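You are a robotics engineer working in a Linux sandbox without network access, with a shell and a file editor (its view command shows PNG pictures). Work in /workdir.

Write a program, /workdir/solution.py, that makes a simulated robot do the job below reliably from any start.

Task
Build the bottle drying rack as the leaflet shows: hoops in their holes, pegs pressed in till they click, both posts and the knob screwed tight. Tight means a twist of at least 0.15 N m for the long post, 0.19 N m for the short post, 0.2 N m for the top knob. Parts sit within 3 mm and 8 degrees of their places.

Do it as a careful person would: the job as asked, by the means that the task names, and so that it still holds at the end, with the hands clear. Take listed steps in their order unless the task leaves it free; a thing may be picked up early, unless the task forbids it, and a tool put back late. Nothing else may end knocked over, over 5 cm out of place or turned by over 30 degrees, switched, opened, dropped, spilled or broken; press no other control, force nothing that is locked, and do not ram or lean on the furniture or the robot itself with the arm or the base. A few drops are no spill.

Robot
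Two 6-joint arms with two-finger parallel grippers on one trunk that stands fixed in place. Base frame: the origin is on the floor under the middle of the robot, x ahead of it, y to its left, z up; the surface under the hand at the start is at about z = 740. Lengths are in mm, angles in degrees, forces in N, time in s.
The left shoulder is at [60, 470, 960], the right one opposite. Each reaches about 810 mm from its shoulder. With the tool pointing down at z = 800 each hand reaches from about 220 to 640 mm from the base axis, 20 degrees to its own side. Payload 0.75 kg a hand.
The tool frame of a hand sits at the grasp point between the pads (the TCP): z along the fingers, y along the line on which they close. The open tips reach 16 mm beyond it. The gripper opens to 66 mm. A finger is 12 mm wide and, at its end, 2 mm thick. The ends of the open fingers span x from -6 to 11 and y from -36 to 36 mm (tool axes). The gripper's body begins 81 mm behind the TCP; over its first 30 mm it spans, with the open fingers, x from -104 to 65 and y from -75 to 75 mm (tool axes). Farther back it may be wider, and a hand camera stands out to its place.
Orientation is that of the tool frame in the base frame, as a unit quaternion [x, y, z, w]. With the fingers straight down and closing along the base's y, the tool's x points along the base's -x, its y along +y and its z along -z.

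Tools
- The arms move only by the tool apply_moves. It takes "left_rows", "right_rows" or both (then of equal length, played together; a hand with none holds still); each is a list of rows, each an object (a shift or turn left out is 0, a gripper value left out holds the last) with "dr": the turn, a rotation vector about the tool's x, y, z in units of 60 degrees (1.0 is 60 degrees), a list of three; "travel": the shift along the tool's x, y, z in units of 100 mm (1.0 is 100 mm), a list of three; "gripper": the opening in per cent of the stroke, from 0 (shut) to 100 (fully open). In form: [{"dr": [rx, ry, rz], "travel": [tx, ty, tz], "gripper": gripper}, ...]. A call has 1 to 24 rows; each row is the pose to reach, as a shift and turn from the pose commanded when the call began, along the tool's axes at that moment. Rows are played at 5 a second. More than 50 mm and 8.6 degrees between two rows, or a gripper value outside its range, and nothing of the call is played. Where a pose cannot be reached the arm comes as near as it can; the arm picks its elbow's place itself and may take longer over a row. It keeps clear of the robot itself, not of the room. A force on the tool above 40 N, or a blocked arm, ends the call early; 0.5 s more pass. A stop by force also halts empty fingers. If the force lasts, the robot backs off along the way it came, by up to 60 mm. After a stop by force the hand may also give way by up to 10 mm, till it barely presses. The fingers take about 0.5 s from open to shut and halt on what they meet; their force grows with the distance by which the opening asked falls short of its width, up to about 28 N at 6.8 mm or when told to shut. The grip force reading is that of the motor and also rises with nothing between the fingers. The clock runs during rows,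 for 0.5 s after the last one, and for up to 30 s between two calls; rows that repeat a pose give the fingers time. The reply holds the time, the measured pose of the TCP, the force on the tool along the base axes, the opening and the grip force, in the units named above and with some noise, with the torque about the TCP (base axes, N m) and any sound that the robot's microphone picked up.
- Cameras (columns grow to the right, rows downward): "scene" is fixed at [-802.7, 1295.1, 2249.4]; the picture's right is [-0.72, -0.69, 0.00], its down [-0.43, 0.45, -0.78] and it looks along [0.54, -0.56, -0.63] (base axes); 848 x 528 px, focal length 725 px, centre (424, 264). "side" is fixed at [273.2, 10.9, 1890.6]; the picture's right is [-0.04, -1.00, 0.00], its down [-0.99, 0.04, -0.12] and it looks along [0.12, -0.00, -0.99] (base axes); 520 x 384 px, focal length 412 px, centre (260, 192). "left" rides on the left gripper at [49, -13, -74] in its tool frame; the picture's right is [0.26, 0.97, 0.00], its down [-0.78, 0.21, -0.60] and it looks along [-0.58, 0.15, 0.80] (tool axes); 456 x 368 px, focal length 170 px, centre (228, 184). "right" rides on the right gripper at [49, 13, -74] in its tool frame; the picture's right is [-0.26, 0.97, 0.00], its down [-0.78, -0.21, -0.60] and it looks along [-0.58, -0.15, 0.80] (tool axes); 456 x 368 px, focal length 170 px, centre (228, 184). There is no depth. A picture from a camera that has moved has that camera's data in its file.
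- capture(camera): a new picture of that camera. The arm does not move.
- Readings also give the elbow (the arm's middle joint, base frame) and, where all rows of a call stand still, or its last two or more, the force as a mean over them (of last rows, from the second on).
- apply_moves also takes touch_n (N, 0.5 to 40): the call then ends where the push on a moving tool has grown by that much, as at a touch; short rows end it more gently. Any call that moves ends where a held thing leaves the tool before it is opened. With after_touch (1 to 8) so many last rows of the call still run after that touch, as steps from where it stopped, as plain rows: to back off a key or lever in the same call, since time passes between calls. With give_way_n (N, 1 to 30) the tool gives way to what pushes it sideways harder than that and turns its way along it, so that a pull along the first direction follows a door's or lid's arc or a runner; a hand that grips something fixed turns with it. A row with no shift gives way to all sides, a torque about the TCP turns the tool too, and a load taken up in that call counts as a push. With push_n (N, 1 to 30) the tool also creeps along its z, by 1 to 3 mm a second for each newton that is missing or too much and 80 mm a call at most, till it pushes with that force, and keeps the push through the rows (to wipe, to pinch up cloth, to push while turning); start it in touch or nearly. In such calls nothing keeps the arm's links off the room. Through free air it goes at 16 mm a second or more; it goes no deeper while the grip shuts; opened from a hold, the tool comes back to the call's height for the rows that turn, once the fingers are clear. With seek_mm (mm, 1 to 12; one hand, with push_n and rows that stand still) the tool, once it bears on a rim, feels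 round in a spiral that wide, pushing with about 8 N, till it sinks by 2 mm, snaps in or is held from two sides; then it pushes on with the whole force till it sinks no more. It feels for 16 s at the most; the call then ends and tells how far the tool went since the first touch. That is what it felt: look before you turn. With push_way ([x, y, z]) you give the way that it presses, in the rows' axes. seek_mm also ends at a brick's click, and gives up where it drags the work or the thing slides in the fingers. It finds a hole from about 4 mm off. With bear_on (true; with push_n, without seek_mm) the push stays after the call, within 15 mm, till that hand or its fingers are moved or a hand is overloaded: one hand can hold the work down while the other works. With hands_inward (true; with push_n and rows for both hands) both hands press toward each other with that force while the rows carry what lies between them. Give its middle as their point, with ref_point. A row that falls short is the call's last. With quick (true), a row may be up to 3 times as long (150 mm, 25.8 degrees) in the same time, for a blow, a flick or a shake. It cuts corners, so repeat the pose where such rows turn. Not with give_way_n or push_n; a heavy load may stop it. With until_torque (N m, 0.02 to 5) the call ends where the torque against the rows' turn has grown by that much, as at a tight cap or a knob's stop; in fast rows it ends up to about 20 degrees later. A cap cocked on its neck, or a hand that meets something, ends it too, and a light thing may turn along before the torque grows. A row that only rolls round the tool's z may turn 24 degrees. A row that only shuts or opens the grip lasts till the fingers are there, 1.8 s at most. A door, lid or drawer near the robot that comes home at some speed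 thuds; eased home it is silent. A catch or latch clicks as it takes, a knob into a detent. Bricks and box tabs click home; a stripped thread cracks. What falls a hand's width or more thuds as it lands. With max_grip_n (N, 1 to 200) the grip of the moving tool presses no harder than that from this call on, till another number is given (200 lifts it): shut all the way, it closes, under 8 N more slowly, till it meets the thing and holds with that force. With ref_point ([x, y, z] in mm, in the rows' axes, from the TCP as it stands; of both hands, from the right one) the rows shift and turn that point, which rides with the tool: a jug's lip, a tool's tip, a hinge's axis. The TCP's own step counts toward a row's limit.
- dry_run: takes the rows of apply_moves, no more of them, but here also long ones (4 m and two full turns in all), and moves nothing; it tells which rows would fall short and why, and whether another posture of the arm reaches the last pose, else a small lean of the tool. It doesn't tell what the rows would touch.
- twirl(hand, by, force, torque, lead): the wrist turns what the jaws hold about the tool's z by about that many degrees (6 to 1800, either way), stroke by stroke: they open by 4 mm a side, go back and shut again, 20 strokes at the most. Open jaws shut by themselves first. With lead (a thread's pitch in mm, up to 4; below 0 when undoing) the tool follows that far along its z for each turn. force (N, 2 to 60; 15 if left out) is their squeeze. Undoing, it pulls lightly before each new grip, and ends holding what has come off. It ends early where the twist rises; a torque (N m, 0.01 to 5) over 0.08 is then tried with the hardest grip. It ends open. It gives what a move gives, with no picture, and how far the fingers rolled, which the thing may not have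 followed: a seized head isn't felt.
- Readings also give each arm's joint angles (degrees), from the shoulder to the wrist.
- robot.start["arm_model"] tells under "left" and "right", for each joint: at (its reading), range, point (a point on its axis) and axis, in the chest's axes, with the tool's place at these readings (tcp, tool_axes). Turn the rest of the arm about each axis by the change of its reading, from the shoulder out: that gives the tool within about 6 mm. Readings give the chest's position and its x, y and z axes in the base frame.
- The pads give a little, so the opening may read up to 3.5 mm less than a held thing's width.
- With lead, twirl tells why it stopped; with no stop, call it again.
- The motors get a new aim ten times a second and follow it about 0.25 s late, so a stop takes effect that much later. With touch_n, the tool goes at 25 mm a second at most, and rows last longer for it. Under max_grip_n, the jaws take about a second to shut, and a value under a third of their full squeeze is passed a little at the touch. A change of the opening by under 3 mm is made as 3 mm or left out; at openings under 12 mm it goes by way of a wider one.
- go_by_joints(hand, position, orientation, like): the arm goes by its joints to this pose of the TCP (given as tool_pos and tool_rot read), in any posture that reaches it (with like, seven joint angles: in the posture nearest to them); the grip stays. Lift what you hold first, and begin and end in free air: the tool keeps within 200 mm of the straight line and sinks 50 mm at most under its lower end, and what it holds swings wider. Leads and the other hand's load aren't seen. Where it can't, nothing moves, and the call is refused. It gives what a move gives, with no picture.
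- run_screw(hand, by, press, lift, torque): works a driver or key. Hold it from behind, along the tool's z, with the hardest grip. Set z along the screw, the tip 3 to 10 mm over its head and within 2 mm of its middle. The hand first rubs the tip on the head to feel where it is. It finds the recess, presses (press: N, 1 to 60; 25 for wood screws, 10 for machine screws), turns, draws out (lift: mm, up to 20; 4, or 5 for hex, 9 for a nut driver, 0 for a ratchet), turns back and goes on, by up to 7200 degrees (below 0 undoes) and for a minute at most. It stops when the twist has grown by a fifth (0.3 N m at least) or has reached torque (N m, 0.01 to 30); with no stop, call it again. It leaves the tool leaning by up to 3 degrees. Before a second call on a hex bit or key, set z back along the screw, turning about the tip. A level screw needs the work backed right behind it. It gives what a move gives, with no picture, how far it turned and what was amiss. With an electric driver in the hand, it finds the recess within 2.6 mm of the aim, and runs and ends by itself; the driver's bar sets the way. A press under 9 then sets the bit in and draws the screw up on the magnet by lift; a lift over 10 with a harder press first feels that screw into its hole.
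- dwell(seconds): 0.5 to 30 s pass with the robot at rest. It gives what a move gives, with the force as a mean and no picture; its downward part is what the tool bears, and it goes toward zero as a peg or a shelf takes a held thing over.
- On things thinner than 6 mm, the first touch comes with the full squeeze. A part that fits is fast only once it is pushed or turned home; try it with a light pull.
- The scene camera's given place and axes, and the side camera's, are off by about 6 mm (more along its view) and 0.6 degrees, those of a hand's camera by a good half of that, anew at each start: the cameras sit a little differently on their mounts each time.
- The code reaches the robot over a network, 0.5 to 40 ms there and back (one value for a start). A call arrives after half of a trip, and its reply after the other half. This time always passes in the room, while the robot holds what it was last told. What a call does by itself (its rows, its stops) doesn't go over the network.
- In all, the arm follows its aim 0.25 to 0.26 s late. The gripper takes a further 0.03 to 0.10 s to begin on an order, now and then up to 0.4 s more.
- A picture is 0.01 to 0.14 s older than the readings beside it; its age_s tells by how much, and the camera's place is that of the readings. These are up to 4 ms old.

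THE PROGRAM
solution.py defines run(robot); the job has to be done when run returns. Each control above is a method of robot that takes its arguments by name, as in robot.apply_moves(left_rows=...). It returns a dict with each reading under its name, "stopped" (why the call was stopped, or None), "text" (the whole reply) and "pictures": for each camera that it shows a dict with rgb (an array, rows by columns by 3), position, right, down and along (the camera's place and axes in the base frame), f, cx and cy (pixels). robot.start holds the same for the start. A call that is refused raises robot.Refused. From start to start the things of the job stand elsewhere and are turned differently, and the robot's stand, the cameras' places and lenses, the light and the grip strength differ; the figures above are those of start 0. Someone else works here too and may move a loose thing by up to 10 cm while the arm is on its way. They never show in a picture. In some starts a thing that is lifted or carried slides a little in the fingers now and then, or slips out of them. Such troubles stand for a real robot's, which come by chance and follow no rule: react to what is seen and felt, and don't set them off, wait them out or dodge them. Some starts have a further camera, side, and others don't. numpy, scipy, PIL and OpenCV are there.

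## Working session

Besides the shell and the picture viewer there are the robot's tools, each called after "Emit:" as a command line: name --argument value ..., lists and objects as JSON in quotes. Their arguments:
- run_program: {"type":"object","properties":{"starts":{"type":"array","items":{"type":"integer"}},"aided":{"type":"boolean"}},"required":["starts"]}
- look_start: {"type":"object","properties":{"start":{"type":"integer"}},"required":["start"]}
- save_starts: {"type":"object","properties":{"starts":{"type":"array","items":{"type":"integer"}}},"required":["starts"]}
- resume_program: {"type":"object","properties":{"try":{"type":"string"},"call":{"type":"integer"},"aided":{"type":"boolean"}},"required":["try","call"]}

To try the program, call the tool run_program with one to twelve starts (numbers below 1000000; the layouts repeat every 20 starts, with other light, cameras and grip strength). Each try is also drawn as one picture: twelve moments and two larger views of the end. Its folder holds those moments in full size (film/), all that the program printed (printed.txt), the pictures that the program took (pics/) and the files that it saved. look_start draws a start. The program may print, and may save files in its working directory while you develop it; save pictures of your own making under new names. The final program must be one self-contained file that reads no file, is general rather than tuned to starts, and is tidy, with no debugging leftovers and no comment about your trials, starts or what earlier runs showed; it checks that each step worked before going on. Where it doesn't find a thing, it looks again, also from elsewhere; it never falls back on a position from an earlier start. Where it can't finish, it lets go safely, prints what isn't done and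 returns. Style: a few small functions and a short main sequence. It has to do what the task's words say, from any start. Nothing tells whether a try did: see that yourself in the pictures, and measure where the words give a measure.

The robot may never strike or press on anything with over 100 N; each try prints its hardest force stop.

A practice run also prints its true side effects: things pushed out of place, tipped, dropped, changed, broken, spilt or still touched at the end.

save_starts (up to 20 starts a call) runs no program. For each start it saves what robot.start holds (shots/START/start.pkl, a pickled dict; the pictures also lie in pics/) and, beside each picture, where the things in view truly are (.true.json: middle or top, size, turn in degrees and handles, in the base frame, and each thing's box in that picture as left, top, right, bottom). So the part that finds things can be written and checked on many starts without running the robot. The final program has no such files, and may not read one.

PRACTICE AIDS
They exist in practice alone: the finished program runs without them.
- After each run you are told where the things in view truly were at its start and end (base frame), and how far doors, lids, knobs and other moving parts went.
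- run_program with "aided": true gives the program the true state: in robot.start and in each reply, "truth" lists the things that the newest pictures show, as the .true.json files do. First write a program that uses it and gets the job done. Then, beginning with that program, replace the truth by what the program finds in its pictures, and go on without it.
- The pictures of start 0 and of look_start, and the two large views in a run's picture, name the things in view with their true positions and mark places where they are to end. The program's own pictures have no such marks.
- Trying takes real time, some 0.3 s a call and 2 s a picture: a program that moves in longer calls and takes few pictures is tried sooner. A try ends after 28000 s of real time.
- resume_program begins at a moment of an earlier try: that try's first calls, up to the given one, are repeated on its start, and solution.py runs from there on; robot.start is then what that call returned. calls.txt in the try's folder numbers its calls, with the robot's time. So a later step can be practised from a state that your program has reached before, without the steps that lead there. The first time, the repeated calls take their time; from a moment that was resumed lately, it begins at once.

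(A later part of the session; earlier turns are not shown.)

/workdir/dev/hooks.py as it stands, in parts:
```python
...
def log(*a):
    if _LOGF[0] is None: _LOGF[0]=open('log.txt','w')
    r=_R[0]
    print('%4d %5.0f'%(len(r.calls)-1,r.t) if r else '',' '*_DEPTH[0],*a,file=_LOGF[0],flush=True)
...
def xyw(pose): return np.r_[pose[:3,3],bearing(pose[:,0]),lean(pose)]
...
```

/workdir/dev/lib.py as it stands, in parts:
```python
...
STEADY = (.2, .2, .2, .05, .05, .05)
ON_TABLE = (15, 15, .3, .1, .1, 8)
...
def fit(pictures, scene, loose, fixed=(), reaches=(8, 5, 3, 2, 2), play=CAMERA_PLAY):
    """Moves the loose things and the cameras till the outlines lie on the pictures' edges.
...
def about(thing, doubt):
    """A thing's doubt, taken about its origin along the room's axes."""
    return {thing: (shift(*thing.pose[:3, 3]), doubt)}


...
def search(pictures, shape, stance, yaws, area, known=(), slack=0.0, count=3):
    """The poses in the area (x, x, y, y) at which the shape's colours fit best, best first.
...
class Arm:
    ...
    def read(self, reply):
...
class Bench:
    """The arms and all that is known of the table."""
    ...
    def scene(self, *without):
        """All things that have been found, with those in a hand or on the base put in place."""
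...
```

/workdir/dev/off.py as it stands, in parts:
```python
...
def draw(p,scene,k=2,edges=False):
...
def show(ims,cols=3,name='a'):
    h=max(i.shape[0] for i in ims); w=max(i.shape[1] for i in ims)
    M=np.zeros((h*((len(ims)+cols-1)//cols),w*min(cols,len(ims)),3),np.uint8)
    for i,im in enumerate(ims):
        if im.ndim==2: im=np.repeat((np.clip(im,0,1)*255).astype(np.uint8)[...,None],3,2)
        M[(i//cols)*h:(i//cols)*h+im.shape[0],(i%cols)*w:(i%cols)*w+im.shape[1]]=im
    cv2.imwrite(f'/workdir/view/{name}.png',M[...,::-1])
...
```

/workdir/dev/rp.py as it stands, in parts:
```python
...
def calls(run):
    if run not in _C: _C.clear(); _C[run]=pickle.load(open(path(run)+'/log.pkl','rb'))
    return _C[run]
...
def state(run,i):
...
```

```bash
cd /workdir && python3 dev/st.py 019; awk '$1>=405 && $1<=470' runs/019_start4/log.txt | cut -c1-220
```

```text
  2 P DDD h h2 h o@13 o@13 o@13 g@16 g@13 g@13 lp (3:0.40 ) y sp (3:0.36 y-1) b [508 start_thread the rack base is not where it was seen] [514 recover the rack base is not where it was seen] tk (6:0.42 y-1b7) [612 straighten_hoops the rack base is not where it was seen] END | 646 1100
  4 D h2 h2 h PINCH o@13 o@13 o@13 g@16 g@19 g@16 lp (3:0.31 ) y P P [448 start_thread the rack base is not where it was seen] {453 ['heard: thud, thud'] None} [458 start_thread the rack base is not where it was seen] [464 recover the rack base is not where it was seen] P END | 476 802
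  5 h h h P D [143 drag the rack base is not where it was seen] DD [199 drag the rack base is not where it was seen] D [241 drag the rack base is not where it was seen] END | 242 430
  7 [60 pick the short post is not where it was seen] [106 pick the short post is not where it was seen] [152 pick the short post is not where it was seen] END | 157 285
 10 P DD h h h o@13 o@13 o@13 g@16 g@13 g@13 lp (3:0.34 ) {366 ['heard: thud']  7 (right hand): the held thing left the tool} [366 move the right arm stopped in row 7 (right hand): the held t] y sp (3:0.33 y0) [483 pick the blue crown is not where it was seen] b tk (6:0.40 y0b-2) END | 631 1046
 11 P D h h h o@13 o@13 o@13 g@13 g@13 g@13 lp (3:0.36 ) y sp (3:0.32 y-1) b tk (6:0.47 y-1b-1) END | 540 884
 12 [47 count_parts no long post is to be seen] [87 pick the short post is not where it was seen] [132 pick the short post is not where it was seen] [177 pick the short post is not where it was seen] END | 182 348
 15 DD h h h o@16 o2@13 o@13 g@13 g@13 g@13 lp (3:0.32 ) y P sp (3:0.25 y0) b tk (6:0.38 y-1b-2) END | 564 949
 16 P DDD h h h DDDDD o@13 o2@16 o@13 g@13 g@13 g2@13 lp (5:0.13,0.12,0.24 ) y [556 start_thread the rack base is not where it was seen] sp (3:0.20 y0) b tk (7:0.13,0.28 y-1b-2) PINCH PINCH END | 793 1294
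 17 DDDDDD h h h DD o@19 o@13 o@10 g@13 g@13 g@13 lp (3:0.36 ) y P {451 []  5 (right hand): the force on the tool passed its limit at 40 N (th} [451 move the right arm stopped in row 5 (right hand): the force ] {464 []  6 (right hand): the force on the tool passed its limit at 40 N (th} [464 move the right arm stopped in row 6 (right hand): the force ] [489 start_thread the rack base is not where it was seen] P [495 check_grip the short post has slipped out] END | 495 846
 407   658    put_down -> done 
 407   658    plan -> none 
 407   658    pick ('short post', array([ 471.9, -246.5,  759. ,  -61.6,   89.9]), 'tilt 64')
 410   668     glance short post 0.94/125 d[-1.3 -0.1 -0.2  0.2]
 412   669     glance short post 0.90/264 d[ 0.1 -0.1 -0.3  0.1]
 413   671     push 
 414   672     push -> F [-2.6 -1.6  5.7] T 0.00 open 40.9 
 416   675    pick -> F [ 1.4  1.5 -2.6] T 0.02 open 24.1 
 416   675    put_down [ 446.  -260.5  745.   135.     0. ]
 419   684     check_grip -> ('short post 0.83/133 d[ 0.5 -0.3 -0.6  0.3]', 'truth', ([448.0, -262.0, 810.0], -129.0, 0)) 
 420   686     push foot [  79.  -200.2  -99.8]
 421   688     push -> foot [  81.6 -198.6 -106.8]F [-5.5 -1.9  8.2] T 0.00 open 24.3 
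 424   692    put_down -> done 
 424   692    pick ('short post', array([ 451. , -260.1,  746.2,   30.2,    1.1]), 'tilt 0')
 427   700     glance short post 0.80/95 d[-0.4  0.4  0.3  2.8]
 429   702     glance short post 0.77/206 d[-0.  -0.3 -0.2  3.1]
 432   707    pick -> F [-0.3 -0.2 -2.4] T 0.05 open 24.4 
 432   707    pecks short post
 435   715    glance rack base 0.89/318 d[-0.2  0.1 -0.1  0.1]
 435   715    check_grip -> ('short post 0.79/98 d[-0.   0.2  0.3  0.6]', 'truth', ([368.0, -60.0, 936.0], -23.0, 0)) 
 437   716    glance rack base 0.93/316 d[-0.2  0.  -0.1  0.1]
 437   716    check_grip -> ('short post 0.79/99 d[ 0.  -0.2  0.5  0.4]', 'truth', ([370.0, -62.0, 923.0], -23.0, 1)) 
 438   718    push foot [-0.  -0.8 12.6]
 439   719    push -> foot [0.6 0.1 9.4]F [-0.7 -1.2  4. ] T 0.03 open 24.4 
 440   720    press -> 4 foot [ 0.1 -1.4  7. ]F [-0.9 -1.3  9.8] T 0.08 open 24.4 
 442   728    play -> ('foot [ 0.3 -0.4  5.9]', 'F [-3.4 -2.9 -0.4] T 0.08 open 24.4') 
 443   729    play -> ('foot [ 0.3 -0.3  5.9]', 'F [-2.  -4.1 -1.1] T 0.09 open 24.4') 
 444   730    play -> ('foot [-2.2  0.1  9.4]', 'F [-0.4 -0.7 -7.2] T 0.03 open 24.4') 
 448   741    glance rack base 0.08/293 d[-0.3  0.8  0.   1. ]
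 448   741   TROUBLE in start_thread the rack base is not where it was seen
 448   741  recover 1
 453   756      !! ['heard: thud, thud'] None
 454   756  recover -> ok 
 454   756  screw_on short post
 454   756    pecks short post
 456   761    glance rack base 0.47/400 d[-1.6  2.1  0.1  0.3]
 456   761    check_grip -> ('short post 0.84/110 d[ 6.2 -9.2  0.3 14.8]', 'truth', ([309.0, -217.0, 931.0], -17.0, 31)) 
 458   763    glance rack base 0.36/405 d[-1.   0.1  0.2  0.4]
 458   763   TROUBLE in start_thread the rack base is not where it was seen
 458   763  recover 2
 464   777  TROUBLE in recover the rack base is not where it was seen
 467   784  put_down [ 469.7 -538.2  744.9   -9.4   22. ]
 469   788   check_grip -> ('short post 0.76/117 d[-0.5  0.3 -0.1  3.2]', 'truth', ([309.0, -213.0, 922.0], -22.0, 9)) 
```

View /workdir/runs/019_start4/film.png

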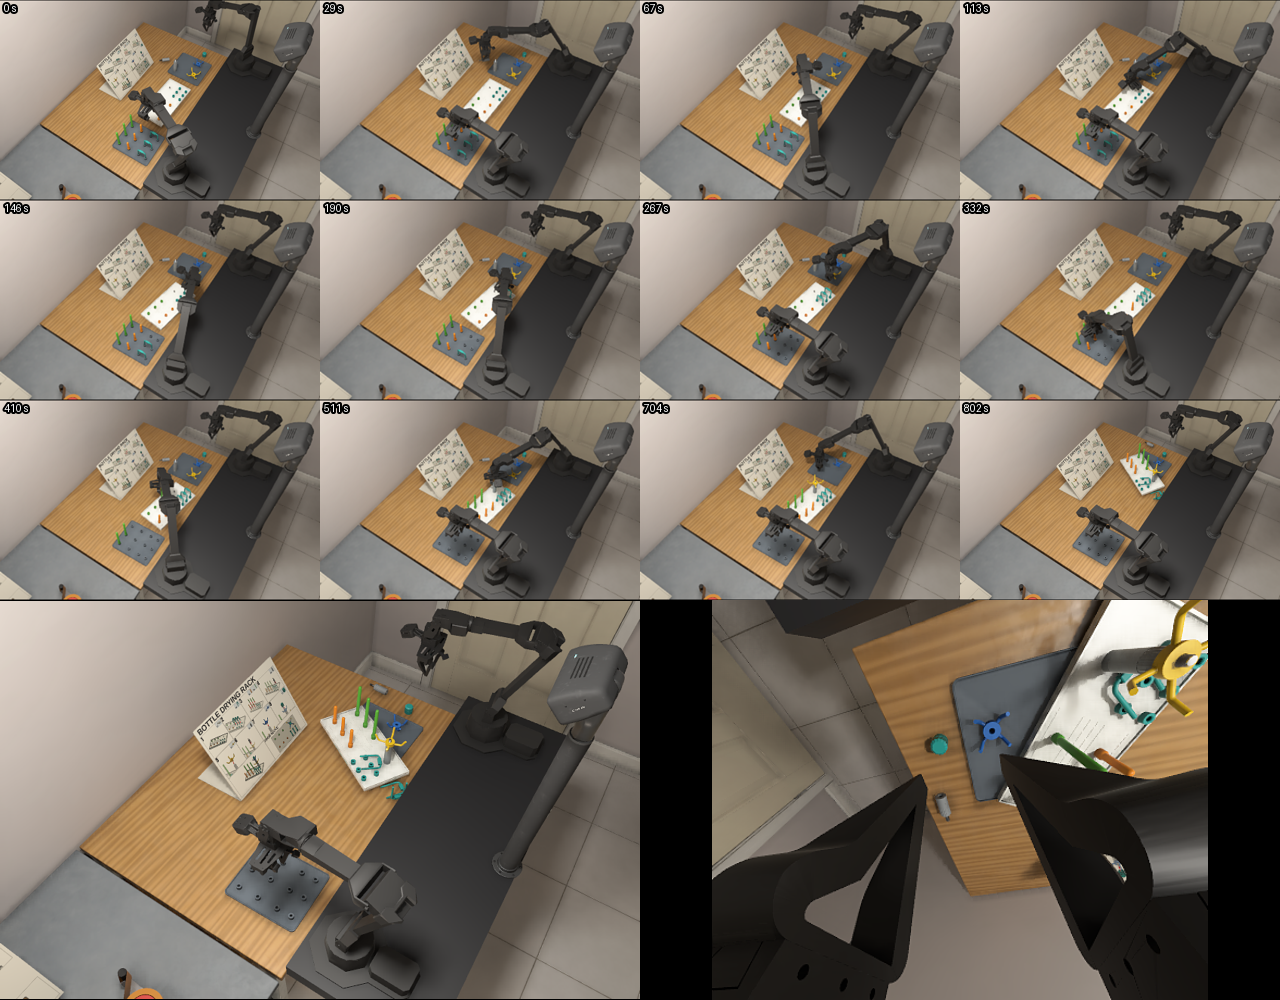

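```bash
cd /workdir && for s in 2 4 10 11 15 16 17; do echo == $s; grep -E "pecks (long|short|top)|play ->|press -> 4.*open (2[2-9]|3)|TROUBLE" runs/019_start$s/log.txt | grep -v "open 1[01]" | cut -c1-120 | awk '/pecks/{printf "\n%s %s: ",$1,$4; next} {gsub(/.*(play|press) -> /,""); gsub(/open.*/,""); gsub(/[()\047]/,""); printf "%s | ",$0}'; echo; done
```

```text
== 2

325 long: 4 foot [-0.5 -0.8  5.9]F [1.  0.3 1.3] T 0.05  | foot [-0.3 -3.8  2.3], F [-3.5 -6.4  2. ] T 0.07  | foot [-0.6 -3.7  2.3], F [-3.7 -6.8  2.7] T -0.01  | foot [-1.6 -3.7  4.9], F [ 1.   1.5 -6.3] T 0.04  | foot [-2.  -4.3  2.4], F [-0.3 -1.4  5.9] T 0.07  | foot [-2.  -4.4  2.5], F [ 0.4 -1.7  3.2] T -0.02  | 4 foot [-0.9  0.  17.3]F [0.8 4.1 2.4] T -0.03  | 
408 short: 4 foot [-0.5  0.   7.2]F [ 1.3  1.2 12.4] T 0.02  | foot [-0.5  0.6  6.2], F [ 2.5  4.9 -2.9] T 0.10  | foot [-0.6  0.5  6.2], F [ 2.2  3.  -1.7] T 0.03  | foot [-0.9 -1.1  6.7], F [-0.1  0.6 -7.6] T 0.06  | foot [-0.6 -1.1  6.8], F [ 0.9  1.  -6.1] T 0.06  | foot [ 0.2 -1.3  7. ], F [ 2.3  2.7 -5.5] T 0.02  | 4 foot [-0.9 -0.6 15.4]F [0.9 0.4 1.1] T 0.01  | 
492 top: 4 foot [ 0.1  0.5 10.7]F [-2.8 -4.2  5.8] T 0.05  | foot [0.8 0.2 9.5], F [-4.2 -4.3  2.1] T 0.05  | foot [0.7 0.  9.5], F [-3.8 -3.1  1.5] T 0.06  | foot [ 0.4 -0.9 12.6], F [-1.2 -1.4 -8.5] T -0.02  |  508   856   TROUBLE in start_thread the rack base is not where it was seen |  514   871  TROUBLE in recover the rack base is not where it was seen | 
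519 top: 4 foot [ 0.8  0.2 15.2]F [-4.7 -6.9 25.9] T -0.08  | foot [-2.1  4.9 11.1], F [-5.8 -2.2 21.5] T 0.07  | foot [-1.5  5.2 11.1], F [-5.4 -2.9 21.9] T 0.08  | foot [-2.   4.9 11.4], F [-1.1 -0.2  5.7] T 0.06  | foot [-1.8  5.  11.3], F [-0.6  0.7 14.5] T 0.06  | foot [-1.8  5.1 11.3], F [-1.3  0.2 14.6] T 0.04  |  612  1036  TROUBLE in straighten_hoops the rack base is not where it was seen | 
== 4

311 long: 4 foot [-0.1 -0.7  7.2]F [-2.2 -1.9  2.8] T 0.09  | foot [-1.   0.2  5.9], F [ 3.3  2.4 -1.4] T 0.02  | foot [-1.3 -0.1  5.9], F [ 1.4  2.2 -4.7] T 0.04  | foot [-3.1 -0.9  7.6], F [-1.8  0.  -6. ] T 0.01  | foot [-3.2 -1.6  6. ], F [0.5 1.  7.1] T 0.02  | foot [-3.2 -1.6  6. ], F [-0.6 -1.6  4.9] T 0.00  | 4 foot [-0.9 -0.9 15.8]F [ 1.3 -0.4  0.8] T 0.03  | 
432 short: 4 foot [ 0.1 -1.4  7. ]F [-0.9 -1.3  9.8] T 0.08  | foot [ 0.3 -0.4  5.9], F [-3.4 -2.9 -0.4] T 0.08  | foot [ 0.3 -0.3  5.9], F [-2.  -4.1 -1.1] T 0.09  | foot [-2.2  0.1  9.4], F [-0.4 -0.7 -7.2] T 0.03  |  448   741   TROUBLE in start_thread the rack base is not where it was seen | 
454 short:  458   763   TROUBLE in start_thread the rack base is not where it was seen |  464   777  TROUBLE in recover the rack base is not where it was seen | 
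== 10

302 long: 4 foot [-0.2 -0.5  6. ]F [1.6 1.8 4.8] T 0.01  | foot [-1.2 -2.1  4.6], F [-1.6 -4.   2.2] T 0.07  | foot [-1.1 -2.1  4.6], F [-2.3 -3.8  1.2] T 0.03  | foot [-4.4 -2.8  4.8], F [ 0.4  2.5 -7.7] T 0.03  | foot [-4.4 -2.8  4.9], F [ 1.8  2.1 -6.6] T -0.02  | foot [-4.5 -2.7  5. ], F [ 1.3  1.8 -6.4] T -0.03  |  366   605     TROUBLE in move the right arm stopped in row 7 right hand: the held thing left the tool; the commanded  | 4 foot [-0.8 -1.1 15.5]F [1.5 1.2 2.3] T 0.06  | 
429 short: 4 foot [ 0.4 -0.4  6. ]F [ 0.9 -0.7 10.6] T -0.07  | foot [-0.3 -0.8  4.9], F [-3.7 -5.1  3.9] T 0.09  | foot [-0.2 -0.8  4.9], F [-4.3 -5.   0.9] T 0.06  | foot [-0.9 -1.5  6.8], F [ 1.8  1.6 -7. ] T 0.03  | foot [-1.  -2.5  5. ], F [-0.8 -1.8  5.7] T 0.03  | foot [-1.  -2.5  5. ], F [0.  0.9 5.1] T 0.03  |  483   797   TROUBLE in pick the blue crown is not where it was seen | 4 foot [-0.4 -0.8 17.7]F [2.5 2.8 0. ] T -0.01  | 
543 top: 4 foot [ 0.1 -0.4 11.7]F [-1.5 -4.5  6.3] T 0.06  | foot [-0.2  0.8 10.6], F [ 2.9  1.7 10.5] T 0.08  | foot [-0.2  0.8 10.6], F [1.8 1.4 8.3] T 0.08  | foot [-1.2 -0.6 11.1], F [-2.7 -1.7 -8.3] T 0.03  | foot [-1.1 -0.6 10.4], F [3.4 3.2 1.8] T 0.00  | foot [-1.1 -0.7 10.5], F [ 2.9  2.3 -1.2] T 0.00  | 
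== 11

285 long: 4 foot [ 0.3 -0.7  6.4]F [1.  2.3 4.7] T 0.06  | foot [0.2 0.2 4.8], F [2.9 5.2 0.3] T 0.03  | foot [0.2 0.2 4.8], F [ 2.7  3.5 -1.8] T 0.03  | foot [-2.2 -0.8  5.5], F [ 0.1  0.4 -7.5] T 0.03  | foot [-0.1 -0.1  5.7], F [ 1.4  0.5 -6.7] T 0.05  | foot [0.5 0.1 5.7], F [ 1.6  1.5 -4.8] T 0.04  | 4 foot [-0.4 -0.8 16.6]F [-1.2 -3.   0.2] T -0.02  | 
368 short: 4 foot [-1.  -0.2  7. ]F [-3.1 -4.9  1. ] T 0.04  | foot [-1.5 -0.3  6. ], F [-2.1 -3.7 -1.5] T 0.04  | foot [-1.5 -0.3  6. ], F [-1.4 -2.5 -2.8] T 0.01  | foot [-4.  -1.1  6.7], F [ 0.5  1.2 -7.7] T -0.01  | foot [-4.8 -2.1  5.9], F [ 1.5  2.4 -6.4] T -0.02  | foot [-5.  -2.2  5.9], F [ 4.2  4.8 -4.5] T -0.05  | 4 foot [-0.  -0.4 19.2]F [1.7 5.3 1.4] T 0.01  | 
450 top: 4 foot [-0.4 -0.1 11.2]F [-2.7 -4.9  3.8] T 0.05  | foot [ 0.5  0.8 10. ], F [-2.  -2.3  0.1] T 0.05  | foot [ 0.6  0.8 10. ], F [-2.6 -1.8  0.5] T 0.09  | foot [ 0.5  0.7 10. ], F [-1.5 -1.2 -3.2] T 0.07  | foot [ 0.5  0.8 10. ], F [-1.2 -0.2 -1.2] T 0.09  | foot [ 0.4  1.  10. ], F [-2.3 -0.7 -2. ] T 0.09  | 
== 15

294 long: 4 foot [-0.  -1.3  4.5]F [-2.9 -2.6  1.9] T 0.04  | foot [ 0.1 -1.4  3.2], F [4.5 4.4 1.6] T 0.11  | foot [ 0.1 -1.3  3.2], F [ 2.1  3.2 -1.6] T 0.06  | foot [-1.2 -2.8  3.6], F [ 0.2  2.  -7. ] T -0.01  | foot [-0.9 -2.5  3.7], F [ 1.1  0.6 -6.1] T -0.07  | foot [-0.6 -2.4  3.8], F [-0.4  1.3 -6.3] T -0.02  | 4 foot [-0.5 -0.7 10.6]F [ 0.2 -1.5  1.6] T -0.07  | 
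389 short: 4 foot [-0.1 -0.5  6.2]F [-3.3 -4.4  7.9] T 0.03  | foot [-0.9 -0.5  4.7], F [-2.4 -4.2  2.4] T 0.08  | foot [-0.8 -0.5  4.7], F [-1.8 -2.9  4.4] T 0.01  | foot [-2.7 -0.6  6.7], F [ 2.3  2.7 -5.3] T 0.05  | foot [-2.8 -1.4  4.8], F [ 0.5 -0.7  6.7] T -0.01  | foot [-2.8 -1.4  4.8], F [1.5 0.6 8.1] T 0.06  | 4 foot [-0.3 -0.7 12.3]F [-1.   0.7  1. ] T 0.08  | 
472 top: 4 foot [ 0.3 -0.  11.5]F [-3.  -4.7  4.1] T 0.01  | foot [ 0.6  0.6 10.1], F [5.4 6.8 3. ] T 0.10  | foot [ 0.9  0.9 10.1], F [3.1 4.9 3.8] T 0.06  | foot [-0.1 -0.3 10.4], F [-4.  -3.3 -7.7] T -0.04  | foot [ 0.5  0.5 10.1], F [1.8 2.8 3.4] T 0.05  | foot [ 0.5  0.4 10.1], F [0.2 1.9 0.7] T 0.07  | 
== 16

415 long: 4 foot [-0.8 -0.6  5.9]F [0.8 1.1 3.6] T -0.05  | foot [-1.  -1.3  4.5], F [-3.7 -2.9  3.2] T 0.10  | foot [-0.9 -1.4  4.6], F [-3.4 -4.2  1.5] T 0.04  | foot [-3.3 -2.   6.6], F [-0.9 -1.2 -7.4] T 0.03  | foot [-3.6 -2.7  4.3], F [1.1 1.5 7.7] T 0.07  | foot [-3.6 -2.7  4.3], F [1.2 0.5 7. ] T 0.03  | 4 foot [-0.6 -0.6 15.6]F [2.1 0.1 2.1] T -0.03  | 
539 short: 4 foot [ 1.1  1.6 13.4]F [-3.6 -2.1  3.8] T -0.02  | foot [1.7 1.5 9.8], F [ 4.9  3.2 -0.3] T 0.04  | foot [1.7 1.4 9.8], F [ 2.   0.9 -4.1] T 0.05  | foot [-1.1  2.  12.8], F [-0.6  0.3 -6.5] T 0.04  |  556   892   TROUBLE in start_thread the rack base is not where it was seen | 
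562 short: 4 foot [-0.5 -1.2  9.3]F [-4.1 -4.9  3.2] T 0.02  | foot [-0.4  1.   8. ], F [ 6.9  4.9 -0.1] T 0.10  | foot [-0.5  1.   8. ], F [ 4.2  2.7 -2.5] T 0.04  | foot [-3.5  0.1  9.2], F [-1.2  0.3 -8.7] T 0.00  | foot [-4.1 -0.4  7.9], F [ 0.3 -0.7  3.8] T 0.04  | foot [-4.2 -0.6  7.9], F [-0.9 -0.5  2. ] T 0.04  | 4 foot [-0.6 -0.4 15. ]F [-1.8 -0.8  0.2] T -0.04  | 
648 top: 4 foot [ 0.9 -0.7 11.5]F [-0.7 -1.2  6.2] T -0.02  | foot [ 0.3  1.1 10.6], F [2.8 3.1 1.5] T 0.02  | foot [ 0.2  1.  10.6], F [ 2.1  2.8 -2.7] T 0.04  | foot [-2.4  0.9 11.9], F [-2.3 -0.9 -9.5] T 0.01  | foot [-1.7  0.5 10.5], F [ 4.7  3.3 -1.2] T 0.06  | foot [-1.7  0.5 10.5], F [ 5.   4.7 -0.6] T 0.06  | 
== 17

366 long: 4 foot [-0.1 -1.1  7.3]F [-2.8 -4.   5.3] T -0.07  | foot [-2.3 -1.2  6.2], F [ 2.7  1.7 -4.4] T 0.08  | foot [-2.3 -1.2  6.2], F [ 1.5  2.2 -2.6] T 0.08  | foot [-5.1 -2.1  6.6], F [ 0.2  2.3 -7.8] T -0.04  | foot [-4.5 -1.7  6.8], F [ 0.9  1.1 -6.4] T 0.01  | foot [-4.6 -1.7  6.9], F [ 1.   1.  -6.5] T 0.03  | 4 foot [-1.1 -0.9 13.7]F [1.4 0.7 1.3] T 0.02  |  451   756      TROUBLE in move the right arm stopped in row 5 right hand: the force on the tool passed its limit at 4 | 
457 short:  464   784     TROUBLE in move the right arm stopped in row 6 right hand: the force on the tool passed its limit at 40 | 
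470 short: 4 foot [-0.2  1.4 10.1]F [ 4.2 -1.1  1.9] T 0.01  | foot [-7.8  6.9  9.5], F [ 1.5  1.1 -2.7] T 0.04  | foot [-6.1  5.4 10.6], F [ 2.5  0.8 -2.3] T 0.06  | foot [-1.7  3.  25.7], F [ 1.5  0.7 -2.7] T 0.03  |  489   829   TROUBLE in start_thread the rack base is not where it was seen |  495   846   TROUBLE in check_grip the short post has slipped out | 
```

```bash
cd /workdir && awk '$1>=425 && $1<=495' runs/019_start17/log.txt | cut -c1-200
```

```text
 426   712   glance rack base 0.90/299 d[-0.8 -0.4  0.   0.3]
 426   712   check_grip -> ('yellow crown 0.86/207 d[-0.1 -0.4 -0.3  0.7]', 'truth', ([347.0, -184.0, 910.0], 79.0, 0)) 
 428   714   glance rack base 0.90/306 d[0.1 0.6 0.1 0.1]
 428   714   check_grip -> ('yellow crown 0.85/209 d[-0.1 -0.2  0.4  0.7]', 'truth', ([347.0, -183.0, 898.0], 79.0, 1)) 
 429   715   push foot [-0.4 -0.1 25.6]
 430   716   push -> foot [-0.3 -0.3 19.8]F [0.3 0.3 1.6] T -0.02 open 29.2 
 431   718   press -> 4 foot [-1.1 -0.9 13.7]F [1.4 0.7 1.3] T 0.02 open 29.2 
 431   718   push foot [-1.1 -0.9 13.7]
 432   720   push -> foot [-0.3 -0.1  0.4]F [-0.7 -1.8 13.7] T 0.01 open 29.2 
 436   724   glance rack base 0.90/329 d[-0.1 -0.6 -0.1  0. ]
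 436   724   misfit -> ('yellow crown', np.float64(105.0), (array([0.2, 0.4, 0.7, 1.1, 1. , 0. ]), 'mid 0.3'), '0.92/221', [('y', 0.0)]) 
 436   724  set_crown -> ok 
 436   724  screw_on short post
 436   724    plan -> none 
 436   724    pick ('short post', array([ 346.6, -329.9,  758.1,  -72.7,   90. ]), 'tilt 64')
 439   734     glance short post 0.70/129 d[-1.4 -0.3 -0.4  0.5]
 441   735     glance short post 0.67/270 d[ 0.1 -0.1  0.1  0.1]
 442   737     push 
 443   738     push -> F [-3.6 -0.7  4.4] T 0.00 open 42.0 
 445   741    pick -> F [ 1.9 -0.8 -2.9] T -0.02 open 24.8 
 445   741    put_down [ 458.  -644.2  740.    90.     0. ]
 448   750     check_grip -> ('short post 0.72/140 d[-0.3 -6.  -1.1  3.2]', 'truth', ([461.0, -639.0, 780.0], -79.0, 179)) 
 451   756       !! [] stopped in row 5 (right hand): the force on the tool passed its limit at 40 N (the readings are from after the stop); the commanded pose is now the measured one
 451   756      TROUBLE in move the right arm stopped in row 5 (right hand): the force on the tool passed its limit at 40 N (the readings are from after the stop); the commanded pose is now the measur
 451   756  recover 1
 457   772  recover -> ok 
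 457   772  screw_on short post
 457   772    pecks short post
 460   778    glance rack base 0.75/329 d[ 1.7 -1.7 -0.2  0.6]
 460   778    check_grip -> ('short post 0.73/128 d[-1.2 -8.8 -0.4  8.5]', 'truth', ([344.0, -181.0, 916.0], -76.0, 175)) 
 462   781    glance rack base 0.70/382 d[-0.2 -0.4 -0.1  0.2]
 462   781    check_grip -> ('short post 0.75/129 d[-0.4 -7.2 -0.6  7.7]', 'truth', ([349.0, -179.0, 915.0], -78.0, 177)) 
 464   784      !! [] stopped in row 6 (right hand): the force on the tool passed its limit at 40 N (the readings are from after the stop); the commanded pose is now the measured one
 464   784     TROUBLE in move the right arm stopped in row 6 (right hand): the force on the tool passed its limit at 40 N (the readings are from after the stop); the commanded pose is now the measure
 464   784  recover 2
 470   799  recover -> ok 
 470   799  screw_on short post
 470   799    pecks short post
 472   804    glance rack base 0.75/339 d[ 1.4 -1.8 -0.   0.5]
 472   804    check_grip -> ('short post 0.33/115 d[ 2.  -4.4 -3.2  5.8]', 'truth', ([349.0, -186.0, 917.0], -71.0, 173)) 
 474   806    glance rack base 0.68/394 d[ 0.7  0.1 -0.2  0.2]
 474   806    check_grip -> ('short post 0.72/109 d[ 0.6  3.7 -1.9  2.4]', 'truth', ([348.0, -180.0, 915.0], -78.0, 166)) 
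 478   813    push foot [ 0.9  0.3 14.2]
 479   815    push -> foot [ 0.3  1.3 10. ]F [ 1.  -3.6  6.7] T 0.01 open 22.4 
 480   816    press -> 4 foot [-0.2  1.4 10.1]F [ 4.2 -1.1  1.9] T 0.01 open 22.4 
 482   819    play -> ('foot [-7.8  6.9  9.5]', 'F [ 1.5  1.1 -2.7] T 0.04 open 22.4') 
 483   820    play -> ('foot [-6.1  5.4 10.6]', 'F [ 2.5  0.8 -2.3] T 0.06 open 22.4') 
 484   821    play -> ('foot [-1.7  3.  25.7]', 'F [ 1.5  0.7 -2.7] T 0.03 open 22.4') 
 487   826    glance rack base 0.54/362 d[0.3 0.2 0.  0. ]
 487   826    check_grip -> ('short post 0.26/103 d[ 2.7 -2.7 -0.3  3.7]', 'truth', ([343.0, -191.0, 919.0], -81.0, 156)) 
 489   829    glance rack base 0.23/367 d[ 0.8  1.4 -0.3  0.2]
 489   829   TROUBLE in start_thread the rack base is not where it was seen
 493   842  put_down [ 425.6 -630.2  765.6  155.4  104.1]
 495   846   TROUBLE in check_grip the short post has slipped out
 495   846  END
```

```bash
cd /workdir; for s in 7 12; do echo == $s; grep -vE "best_pulls" runs/019_start$s/log.txt | head -22| cut -c1-220; done; echo == 5; awk '$1>=125' runs/019_start5/log.txt | cut -c1-250
```

```text
== 7
  47    85   locate_parts -> [('short post', array([ 356., -153.,  753., -162.,   90.]))] base [497.9 -75.  740.  -88.4   0. ] cpu14
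  47    85  survey -> ok cpu18
  47    85  count_parts -> ok 
  47    85   pick ('short post', array([ 355.7, -153. ,  753.4, -161.9,   90. ]), 'tilt 48')
  50   108    glance short post 0.96/80 d[ 0.1  0.  -0.1  0. ]
  52   109    glance short post 0.94/155 d[-0.1  0.  -0.2  0.1]
  57   113    push 
  59   115    push -> F [ 0.1 -1.2  0.5] T -0.06 open 42.1 
  60   116   TROUBLE in pick the short post is not where it was seen
  60   116  recover 1
  93   173   locate_parts -> [('short post', array([ 355., -153.,  753.,   47.,   90.]))] base [497.6 -75.3 739.8 -88.4   0.1] cpu5
  93   173  recover -> ok cpu6
  93   173   pick ('short post', array([ 355.3, -153.5,  752.7,   47.2,   90. ]), 'tilt 48')
  96   187    glance short post 0.93/80 d[0.3 0.5 0.  0.2]
  98   188    glance short post 0.95/157 d[0.  0.  0.2 0.1]
 103   191    push 
 105   193    push -> F [0.3 0.9 1.2] T -0.08 open 41.9 
 106   194   TROUBLE in pick the short post is not where it was seen
 106   194  recover 2
 139   251   locate_parts -> [('short post', array([ 355., -154.,  753.,  166.,   90.]))] base [497.8 -75.6 739.9 -88.4   0. ] cpu5
 139   251  recover -> ok cpu6
 139   251   pick ('short post', array([ 355.4, -154.3,  753.4,  166.2,   90. ]), 'tilt 48')
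== 12
  47    84   locate_parts -> [('long post', None), ('short post', array([ 327.,   -3.,  751., -149.,   90.]))] base [454.6 -37.2 740.  -85.3   0. ] cpu21
  47    84  survey -> ok cpu25
  47    84  TROUBLE in count_parts no long post is to be seen
  47    84  recover 1
  75   151   locate_parts -> [('short post', array([326.,  -4., 752.,  37.,  90.]))] base [453.8 -37.4 740.  -85.3   0.2] cpu5
  75   151  recover -> ok cpu6
  75   151  count_parts -> ok 
  75   151   pick ('short post', array([326.4,  -3.9, 751.6, -54.4,  90. ]), 'tilt 64')
  78   166    glance short post 0.82/126 d[0.9 2.6 0.8 0.3]
  80   167    glance short post 0.80/253 d[-0.1 -0.   0.1  0. ]
  85   170    push 
  86   171    push -> F [-0.4 -2.2  0.8] T -0.06 open 42.0 
  87   173   TROUBLE in pick the short post is not where it was seen
  87   173  recover 1
 120   232   locate_parts -> [('short post', array([326.,  -4., 752., -55.,  90.]))] base [453.9 -37.3 739.8 -85.3   0.3] cpu5
 120   232  recover -> ok cpu6
 120   232   pick ('short post', array([326.4,  -3.9, 751.9, -54.5,  90. ]), 'tilt 64')
 123   246    glance short post 0.85/128 d[0.7 2.7 0.5 0.4]
 125   247    glance short post 0.82/256 d[-0.1  0.1 -0.1  0.1]
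 130   251    push 
 131   252    push -> F [-0.7 -2.3  0.8] T -0.05 open 41.8 
 132   253   TROUBLE in pick the short post is not where it was seen
== 5
 125   220    push foot [ 263.8 -603.   -12.3]
 126   221    push -> foot [ 266.  -603.7  -16.4]F [-1.  -0.7  8.7] T 0.00 open 30.8 
 129   226   put_down -> done 
 129   226   best_pulls -> ((0, 1, 0.7), array([ 463.7,  -13.8,  739.5, -178. ,    0.4]), array([  0., 128.,   0.]), 223) 
 129   226   drag ('right', array([105.,  40.,  25.]), np.complex128(-0-154j), 'tilt 0')
 132   235    glance rack base 0.88/286 d[0.1 0.8 0.1 0.2]
 134   236    glance rack base 0.84/567 d[-0.1 -0.1 -0.2  0.1]
 143   253   TROUBLE in drag the rack base is not where it was seen
 143   253  recover 1
 172   302   locate_parts -> [('short post', array([ 487., -642.,  753.,  110.,   90.]))] base [ 437.5 -129.9  739.4 -154.6    0.2] 
 172   302  recover -> ok cpu5
 172   302   best_pulls -> ((0, 1, 0.7), array([ 437.5, -129.9,  739.4, -154.6,    0.2]), array([ 29.2, 152.5,   0. ]), 139) 
 172   302   drag ('right', array([-15.,  50.,  25.]), np.complex128(29+108j), 'tilt 12')
 174   311    glance rack base 0.79/190 d[ 0.  -0.6 -0.   0. ]
 176   313    glance rack base 0.79/375 d[ 0.1 -0.  -0.1  0. ]
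 186   330   drag -> (array([ 470.7,  -27.4,  740. , -153.2,    0. ]), 'rack base 0.78/202 d[4.  6.3 0.  7.4]', [([470.0, -35.0, 755.0], -154.0, 0)]) 
 186   330   best_pulls -> ((0, 1, 0.7), array([ 470.7,  -27.4,  740. , -153.2,    0. ]), array([  0. , 102.2,   0. ]), 150) 
 186   330   drag ('right', array([105.,  40.,  25.]), np.complex128(49-85j), 'tilt 0')
 188   334    glance rack base 0.82/288 d[-0.3  0.2 -0.2  0.2]
 190   335    glance rack base 0.80/579 d[ 0.   0.  -0.2  0.1]
 199   351   TROUBLE in drag the rack base is not where it was seen
 199   351  recover 2
 228   400   locate_parts -> [('short post', array([ 487., -641.,  752.,  -59.,   90.]))] base [ 491.2  -91.9  739.5 -135.9    0.3] 
 228   400  recover -> ok cpu4
 228   400   best_pulls -> ((0, 1, 0.7), array([ 491.2,  -91.9,  739.5, -135.9,    0.3]), array([ 66.1, 121.3,   0. ]), 170) 
 228   400   drag ('right', array([-80., -45.,  25.]), np.complex128(-36+21j), 'tilt 24')
 230   410    glance rack base 0.82/205 d[ 0.7 -0.7  0.1  0.1]
 232   412    glance rack base 0.83/416 d[ 0.  -0.1  0.1  0.1]
 241   426   TROUBLE in drag the rack base is not where it was seen
 242   430  END
```

```bash
cd /workdir && cat > dev/v1.py <<'E'
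from rp import *
ims=[]
for run,i in (('019_start7',52),('019_start12',80),('019_start17',441),('019_start5',143),('019_start5',199),('019_start5',241)):
    B,a,p=state(run,i)
    print(run,i,[(t['name'],t['centre'],t['yaw'],t['tilt']) for t in p.truth if 'post' in t['name'] or 'base' in t['name']],xyw(B.base.pose))
    ims.append(draw(p,B.scene(),1)); 
show([cv2.resize(i,None,fx=1.3,fy=1.3) for i in ims],3)
E
cd dev && python3 v1.py
```

```text
019_start7 52 [('rack base', [494.0, -69.0, 755.0], -87.0, 0), ('long post', [525.0, -345.0, 804.0], -90.0, 0), ('short post', [317.0, -163.0, 753.0], -160.0, 90)] [497.9 -75.  740.  -88.4   0. ]
019_start12 80 [('rack base', [450.0, -40.0, 755.0], -86.0, 0), ('long post', [475.0, -295.0, 804.0], -90.0, 0), ('short post', [292.0, -27.0, 753.0], -145.0, 90)] [453.8 -37.4 740.  -85.3   0.2]
019_start17 441 [('rack base', [328.0, -73.0, 755.0], -101.0, 0), ('long post', [347.0, -184.0, 817.0], 15.0, 0), ('short post', [345.0, -342.0, 758.0], -176.0, 90)] [ 333.   -74.4  739.9 -102.     0.2]
019_start5 143 [('rack base', [436.0, -137.0, 755.0], -155.0, 0), ('long post', [525.0, -345.0, 804.0], -90.0, 0), ('short post', [455.0, -615.0, 753.0], 123.0, 90)] [ 442.5 -134.8  740.  -159.1    0. ]
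019_start5 199 [('rack base', [490.0, -100.0, 755.0], -137.0, 0), ('long post', [525.0, -345.0, 804.0], -90.0, 0), ('short post', [455.0, -615.0, 753.0], 123.0, 90)] [ 498.2  -96.3  740.  -140.1    0. ]
019_start5 241 [('rack base', [459.0, -77.0, 755.0], -132.0, 0), ('long post', [525.0, -345.0, 804.0], -90.0, 0), ('short post', [455.0, -615.0, 753.0], 123.0, 90)] [ 464.8  -74.6  740.  -130.8    0. ]
```

View /workdir/view/a.png

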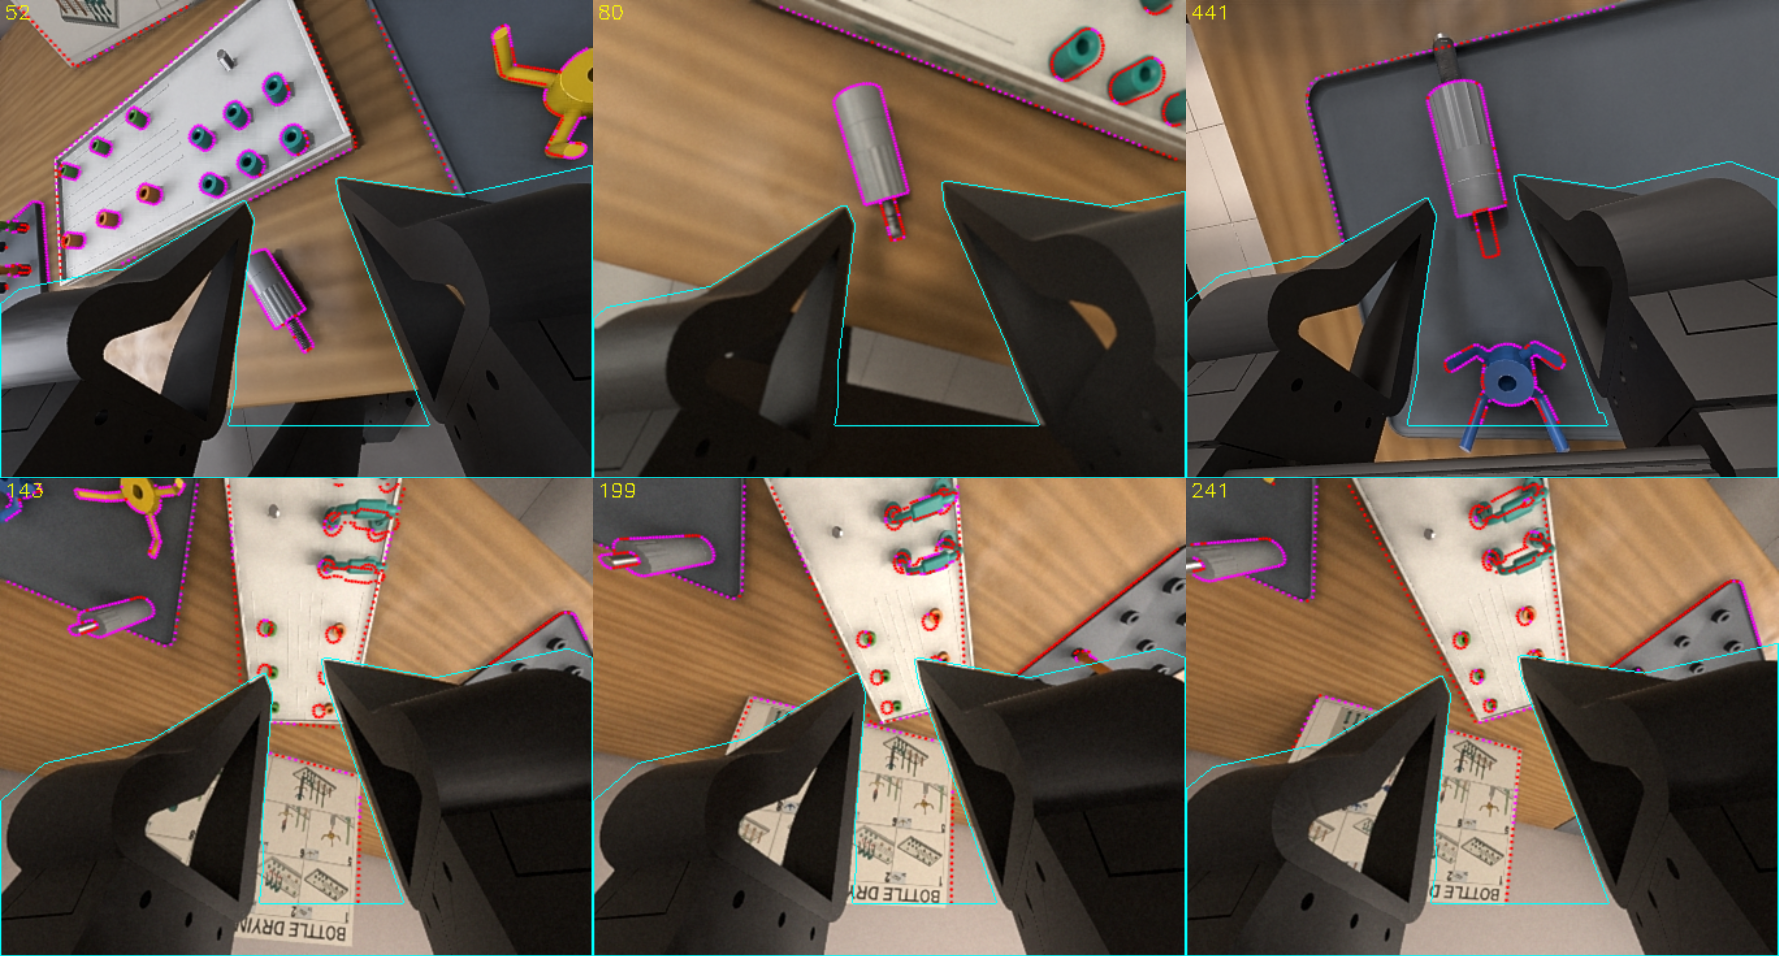

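```bash
cd /workdir/dev && cat > v2.py <<'E'
from rp import *
for run,a,b in (('019_start7',48,61),('019_start12',76,88)):
    C=calls(run)
    for i in range(a,b):
        n,k,r=C[i]
        if n=='apply_moves': print(i,len(k['right_rows']),r['right_tool_pos'],r['right_joint angles'],r['right_opening'],[l for l in r['text'].split('\n') if 'short' in l or 'row' in l][:2])
for run,i in (('019_start5',143),('019_start5',199),('019_start5',241)):
    B,a,p=state(run,i)
    for reaches in ((14,10,8,5,3,2,2),):
        print(fit([copy.copy(p)],B.scene(),about(B.base,ON_TABLE),(),reaches,STEADY),xyw(B.base.pose))
E
python3 v2.py | cut -c1-330
```

```text
48 24 [397.5, -321.9, 899.7] [46.8, 6.3, 0.0, 131.2, -68.9, 50.8, -16.2] 42.1 []
49 17 [343.2, -214.1, 828.6] [61.0, 16.8, 0.0, 136.2, -95.1, 38.5, -24.3] 42.1 ["right hand out of reach, approached as far as the arm can: row 9 (row 9: the arm would meet the robot's body; short by 10.0 mm and 4.0 degrees)"]
51 12 [343.1, -214.1, 828.5] [61.0, 16.8, 0.0, 136.2, -95.1, 38.5, -24.3] 42.1 ["right hand out of reach, approached as far as the arm can: row 1 (row 1: the arm would meet the robot's body; short by 11.0 mm and 3.0 degrees)"]
53 19 [342.7, -214.7, 827.4] [61.0, 16.9, 0.0, 136.2, -95.2, 38.5, -24.3] 42.1 ["right hand out of reach, approached as far as the arm can: row 1 (row 1: the arm would meet the robot's body; short by 5.0 mm and 1.0 degrees)"]
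54 19 [341.6, -213.7, 827.4] [61.3, 16.9, 0.0, 136.2, -95.2, 38.5, -24.3] 42.1 ["right hand out of reach, approached as far as the arm can: row 1 (row 1: the arm would meet the robot's body; short by 6.0 mm and 1.0 degrees)"]
55 19 [341.6, -213.8, 827.3] [61.3, 16.9, 0.0, 136.3, -95.2, 38.5, -24.3] 42.1 ["right hand out of reach, approached as far as the arm can: row 1 (row 1: the arm would meet the robot's body; short by 6.0 mm and 2.0 degrees)"]
56 19 [341.5, -213.9, 827.2] [61.3, 16.9, 0.0, 136.3, -95.2, 38.5, -24.3] 42.1 ["right hand out of reach, approached as far as the arm can: row 1 (row 1: the arm would meet the robot's body; short by 6.0 mm and 2.0 degrees)"]
57 19 [341.4, -214.0, 827.1] [61.3, 17.0, 0.0, 136.3, -95.2, 38.5, -24.3] 42.1 ["right hand out of reach, approached as far as the arm can: row 1 (row 1: the arm would meet the robot's body; short by 5.0 mm and 1.0 degrees)"]
58 24 [341.4, -214.0, 827.0] [61.3, 17.0, 0.0, 136.3, -95.2, 38.5, -24.3] 42.1 ["right hand out of reach, approached as far as the arm can: row 1 (row 1: the arm would meet the robot's body; short by 3.0 mm and 0.0 degrees)"]
59 15 [340.5, -213.0, 825.1] [61.3, 17.2, 0.0, 136.3, -95.4, 38.0, -24.6] 42.1 ["right hand out of reach, approached as far as the arm can: row 3 (row 3: the arm would meet the robot's body; short by 5.0 mm and 1.0 degrees)"]
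60 3 [340.6, -213.2, 824.5] [61.3, 17.3, 0.0, 136.3, -95.7, 38.1, -24.6] 0.0 []
76 24 [376.5, -205.7, 902.3] [51.6, 14.5, 0.0, 106.1, -29.5, 59.0, -66.2] 42.0 []
77 17 [270.4, -41.0, 800.4] [75.7, 33.6, 0.0, 99.7, -44.0, 44.8, -108.1] 42.0 ["right hand out of reach, approached as far as the arm can: row 13 (row 13: the arm would meet the robot's body; short by 10.0 mm and 3.0 degrees)"]
79 5 [270.4, -40.8, 800.4] [75.7, 33.6, 0.0, 99.7, -44.0, 44.8, -108.1] 42.0 ["right hand out of reach, approached as far as the arm can: row 1 (row 1: the arm would meet the robot's body; short by 12.0 mm and 1.0 degrees)"]
81 10 [270.4, -40.6, 800.4] [75.7, 33.6, 0.0, 99.6, -44.0, 44.8, -108.1] 42.0 ["right hand out of reach, approached as far as the arm can: row 1 (row 1: the arm would meet the robot's body; short by 6.0 mm and 0.0 degrees)"]
82 10 [270.5, -40.4, 800.4] [75.7, 33.6, 0.0, 99.6, -44.0, 44.8, -108.1] 42.0 ["right hand out of reach, approached as far as the arm can: row 1 (row 1: the arm would meet the robot's body; short by 4.0 mm and 0.0 degrees)"]
83 10 [270.5, -40.3, 800.5] [75.7, 33.6, 0.0, 99.6, -44.0, 44.7, -108.1] 42.0 ["right hand out of reach, approached as far as the arm can: row 1 (row 1: the arm would meet the robot's body; short by 6.0 mm and 0.0 degrees)"]
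84 10 [270.5, -40.1, 800.5] [75.7, 33.6, 0.0, 99.6, -44.0, 44.7, -108.1] 42.0 ["right hand out of reach, approached as far as the arm can: row 1 (row 1: the arm would meet the robot's body; short by 5.0 mm and 0.0 degrees)"]
85 10 [270.6, -40.0, 800.5] [75.7, 33.6, 0.0, 99.6, -44.0, 44.7, -108.1] 42.0 ["right hand out of reach, approached as far as the arm can: row 1 (row 1: the arm would meet the robot's body; short by 5.0 mm and 0.0 degrees)"]
86 17 [270.6, -39.9, 800.6] [75.7, 33.7, 0.0, 99.5, -44.0, 44.7, -108.1] 42.0 ["right hand out of reach, approached as far as the arm can: row 2 (row 2: the arm would meet the robot's body; short by 5.0 mm and 0.0 degrees)"]
87 3 [270.1, -39.7, 800.3] [75.7, 33.7, 0.0, 99.5, -44.0, 44.7, -108.1] 0.0 []
{rack base: (0.7999015032403848, 156)} [ 437.5 -130.4  739.9 -154.6    0. ]
{rack base: (0.8915619054897718, 177)} [ 491.6  -92.3  740.  -136.     0. ]
{rack base: (0.8601776305733966, 175)} [ 459.   -71.1  740.  -130.6    0. ]
```

```bash
cd /workdir/dev; cat > v3.py <<'E'
from rp import *
import re,collections
out=[]
for f in sorted(glob.glob('/workdir/runs/01[469]_*/log.pkl')):
    run=f.split('/')[-2]; C=calls(run); c=collections.Counter()
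    class R: start=C[0][2]
    B=Bench(R)
    for i,(n,k,r) in enumerate(C):
        t=r.get('text','')
        m=re.search(r'(left|right) hand out of reach.*?\(row \d+: ([^;]*);',t)
        if m:
            c[m[1][0]+' '+m[2][:40]]+=1
            if 'body' in m[2]:
                a=B.left if m[1]=='left' else B.right; a.read(r); out.append((run,i,a.name,a.pose))
    if c: print(run,dict(c))
pickle.dump(out,open('/tmp/body.pkl','wb'))
E
python3 v3.py; cat ../start0/pics/000_side.json | head -30
```

```text
016_start104 {"r the arm would meet the robot's body": 11}
019_start12 {"r the arm would meet the robot's body": 24}
019_start17 {'r joint 6 at its end (1 is at the shoulder': 3}
019_start7 {"r the arm would meet the robot's body": 27}
{"position": [273.2, 10.9, 1890.6], "right": [-0.0388, -0.9992, 0.0], "down": [-0.9925, 0.0385, -0.116], "along": [0.116, -0.0045, -0.9932], "f": 412.4, "cx": 260.0, "cy": 192.0, "age_s": 0.065}
```

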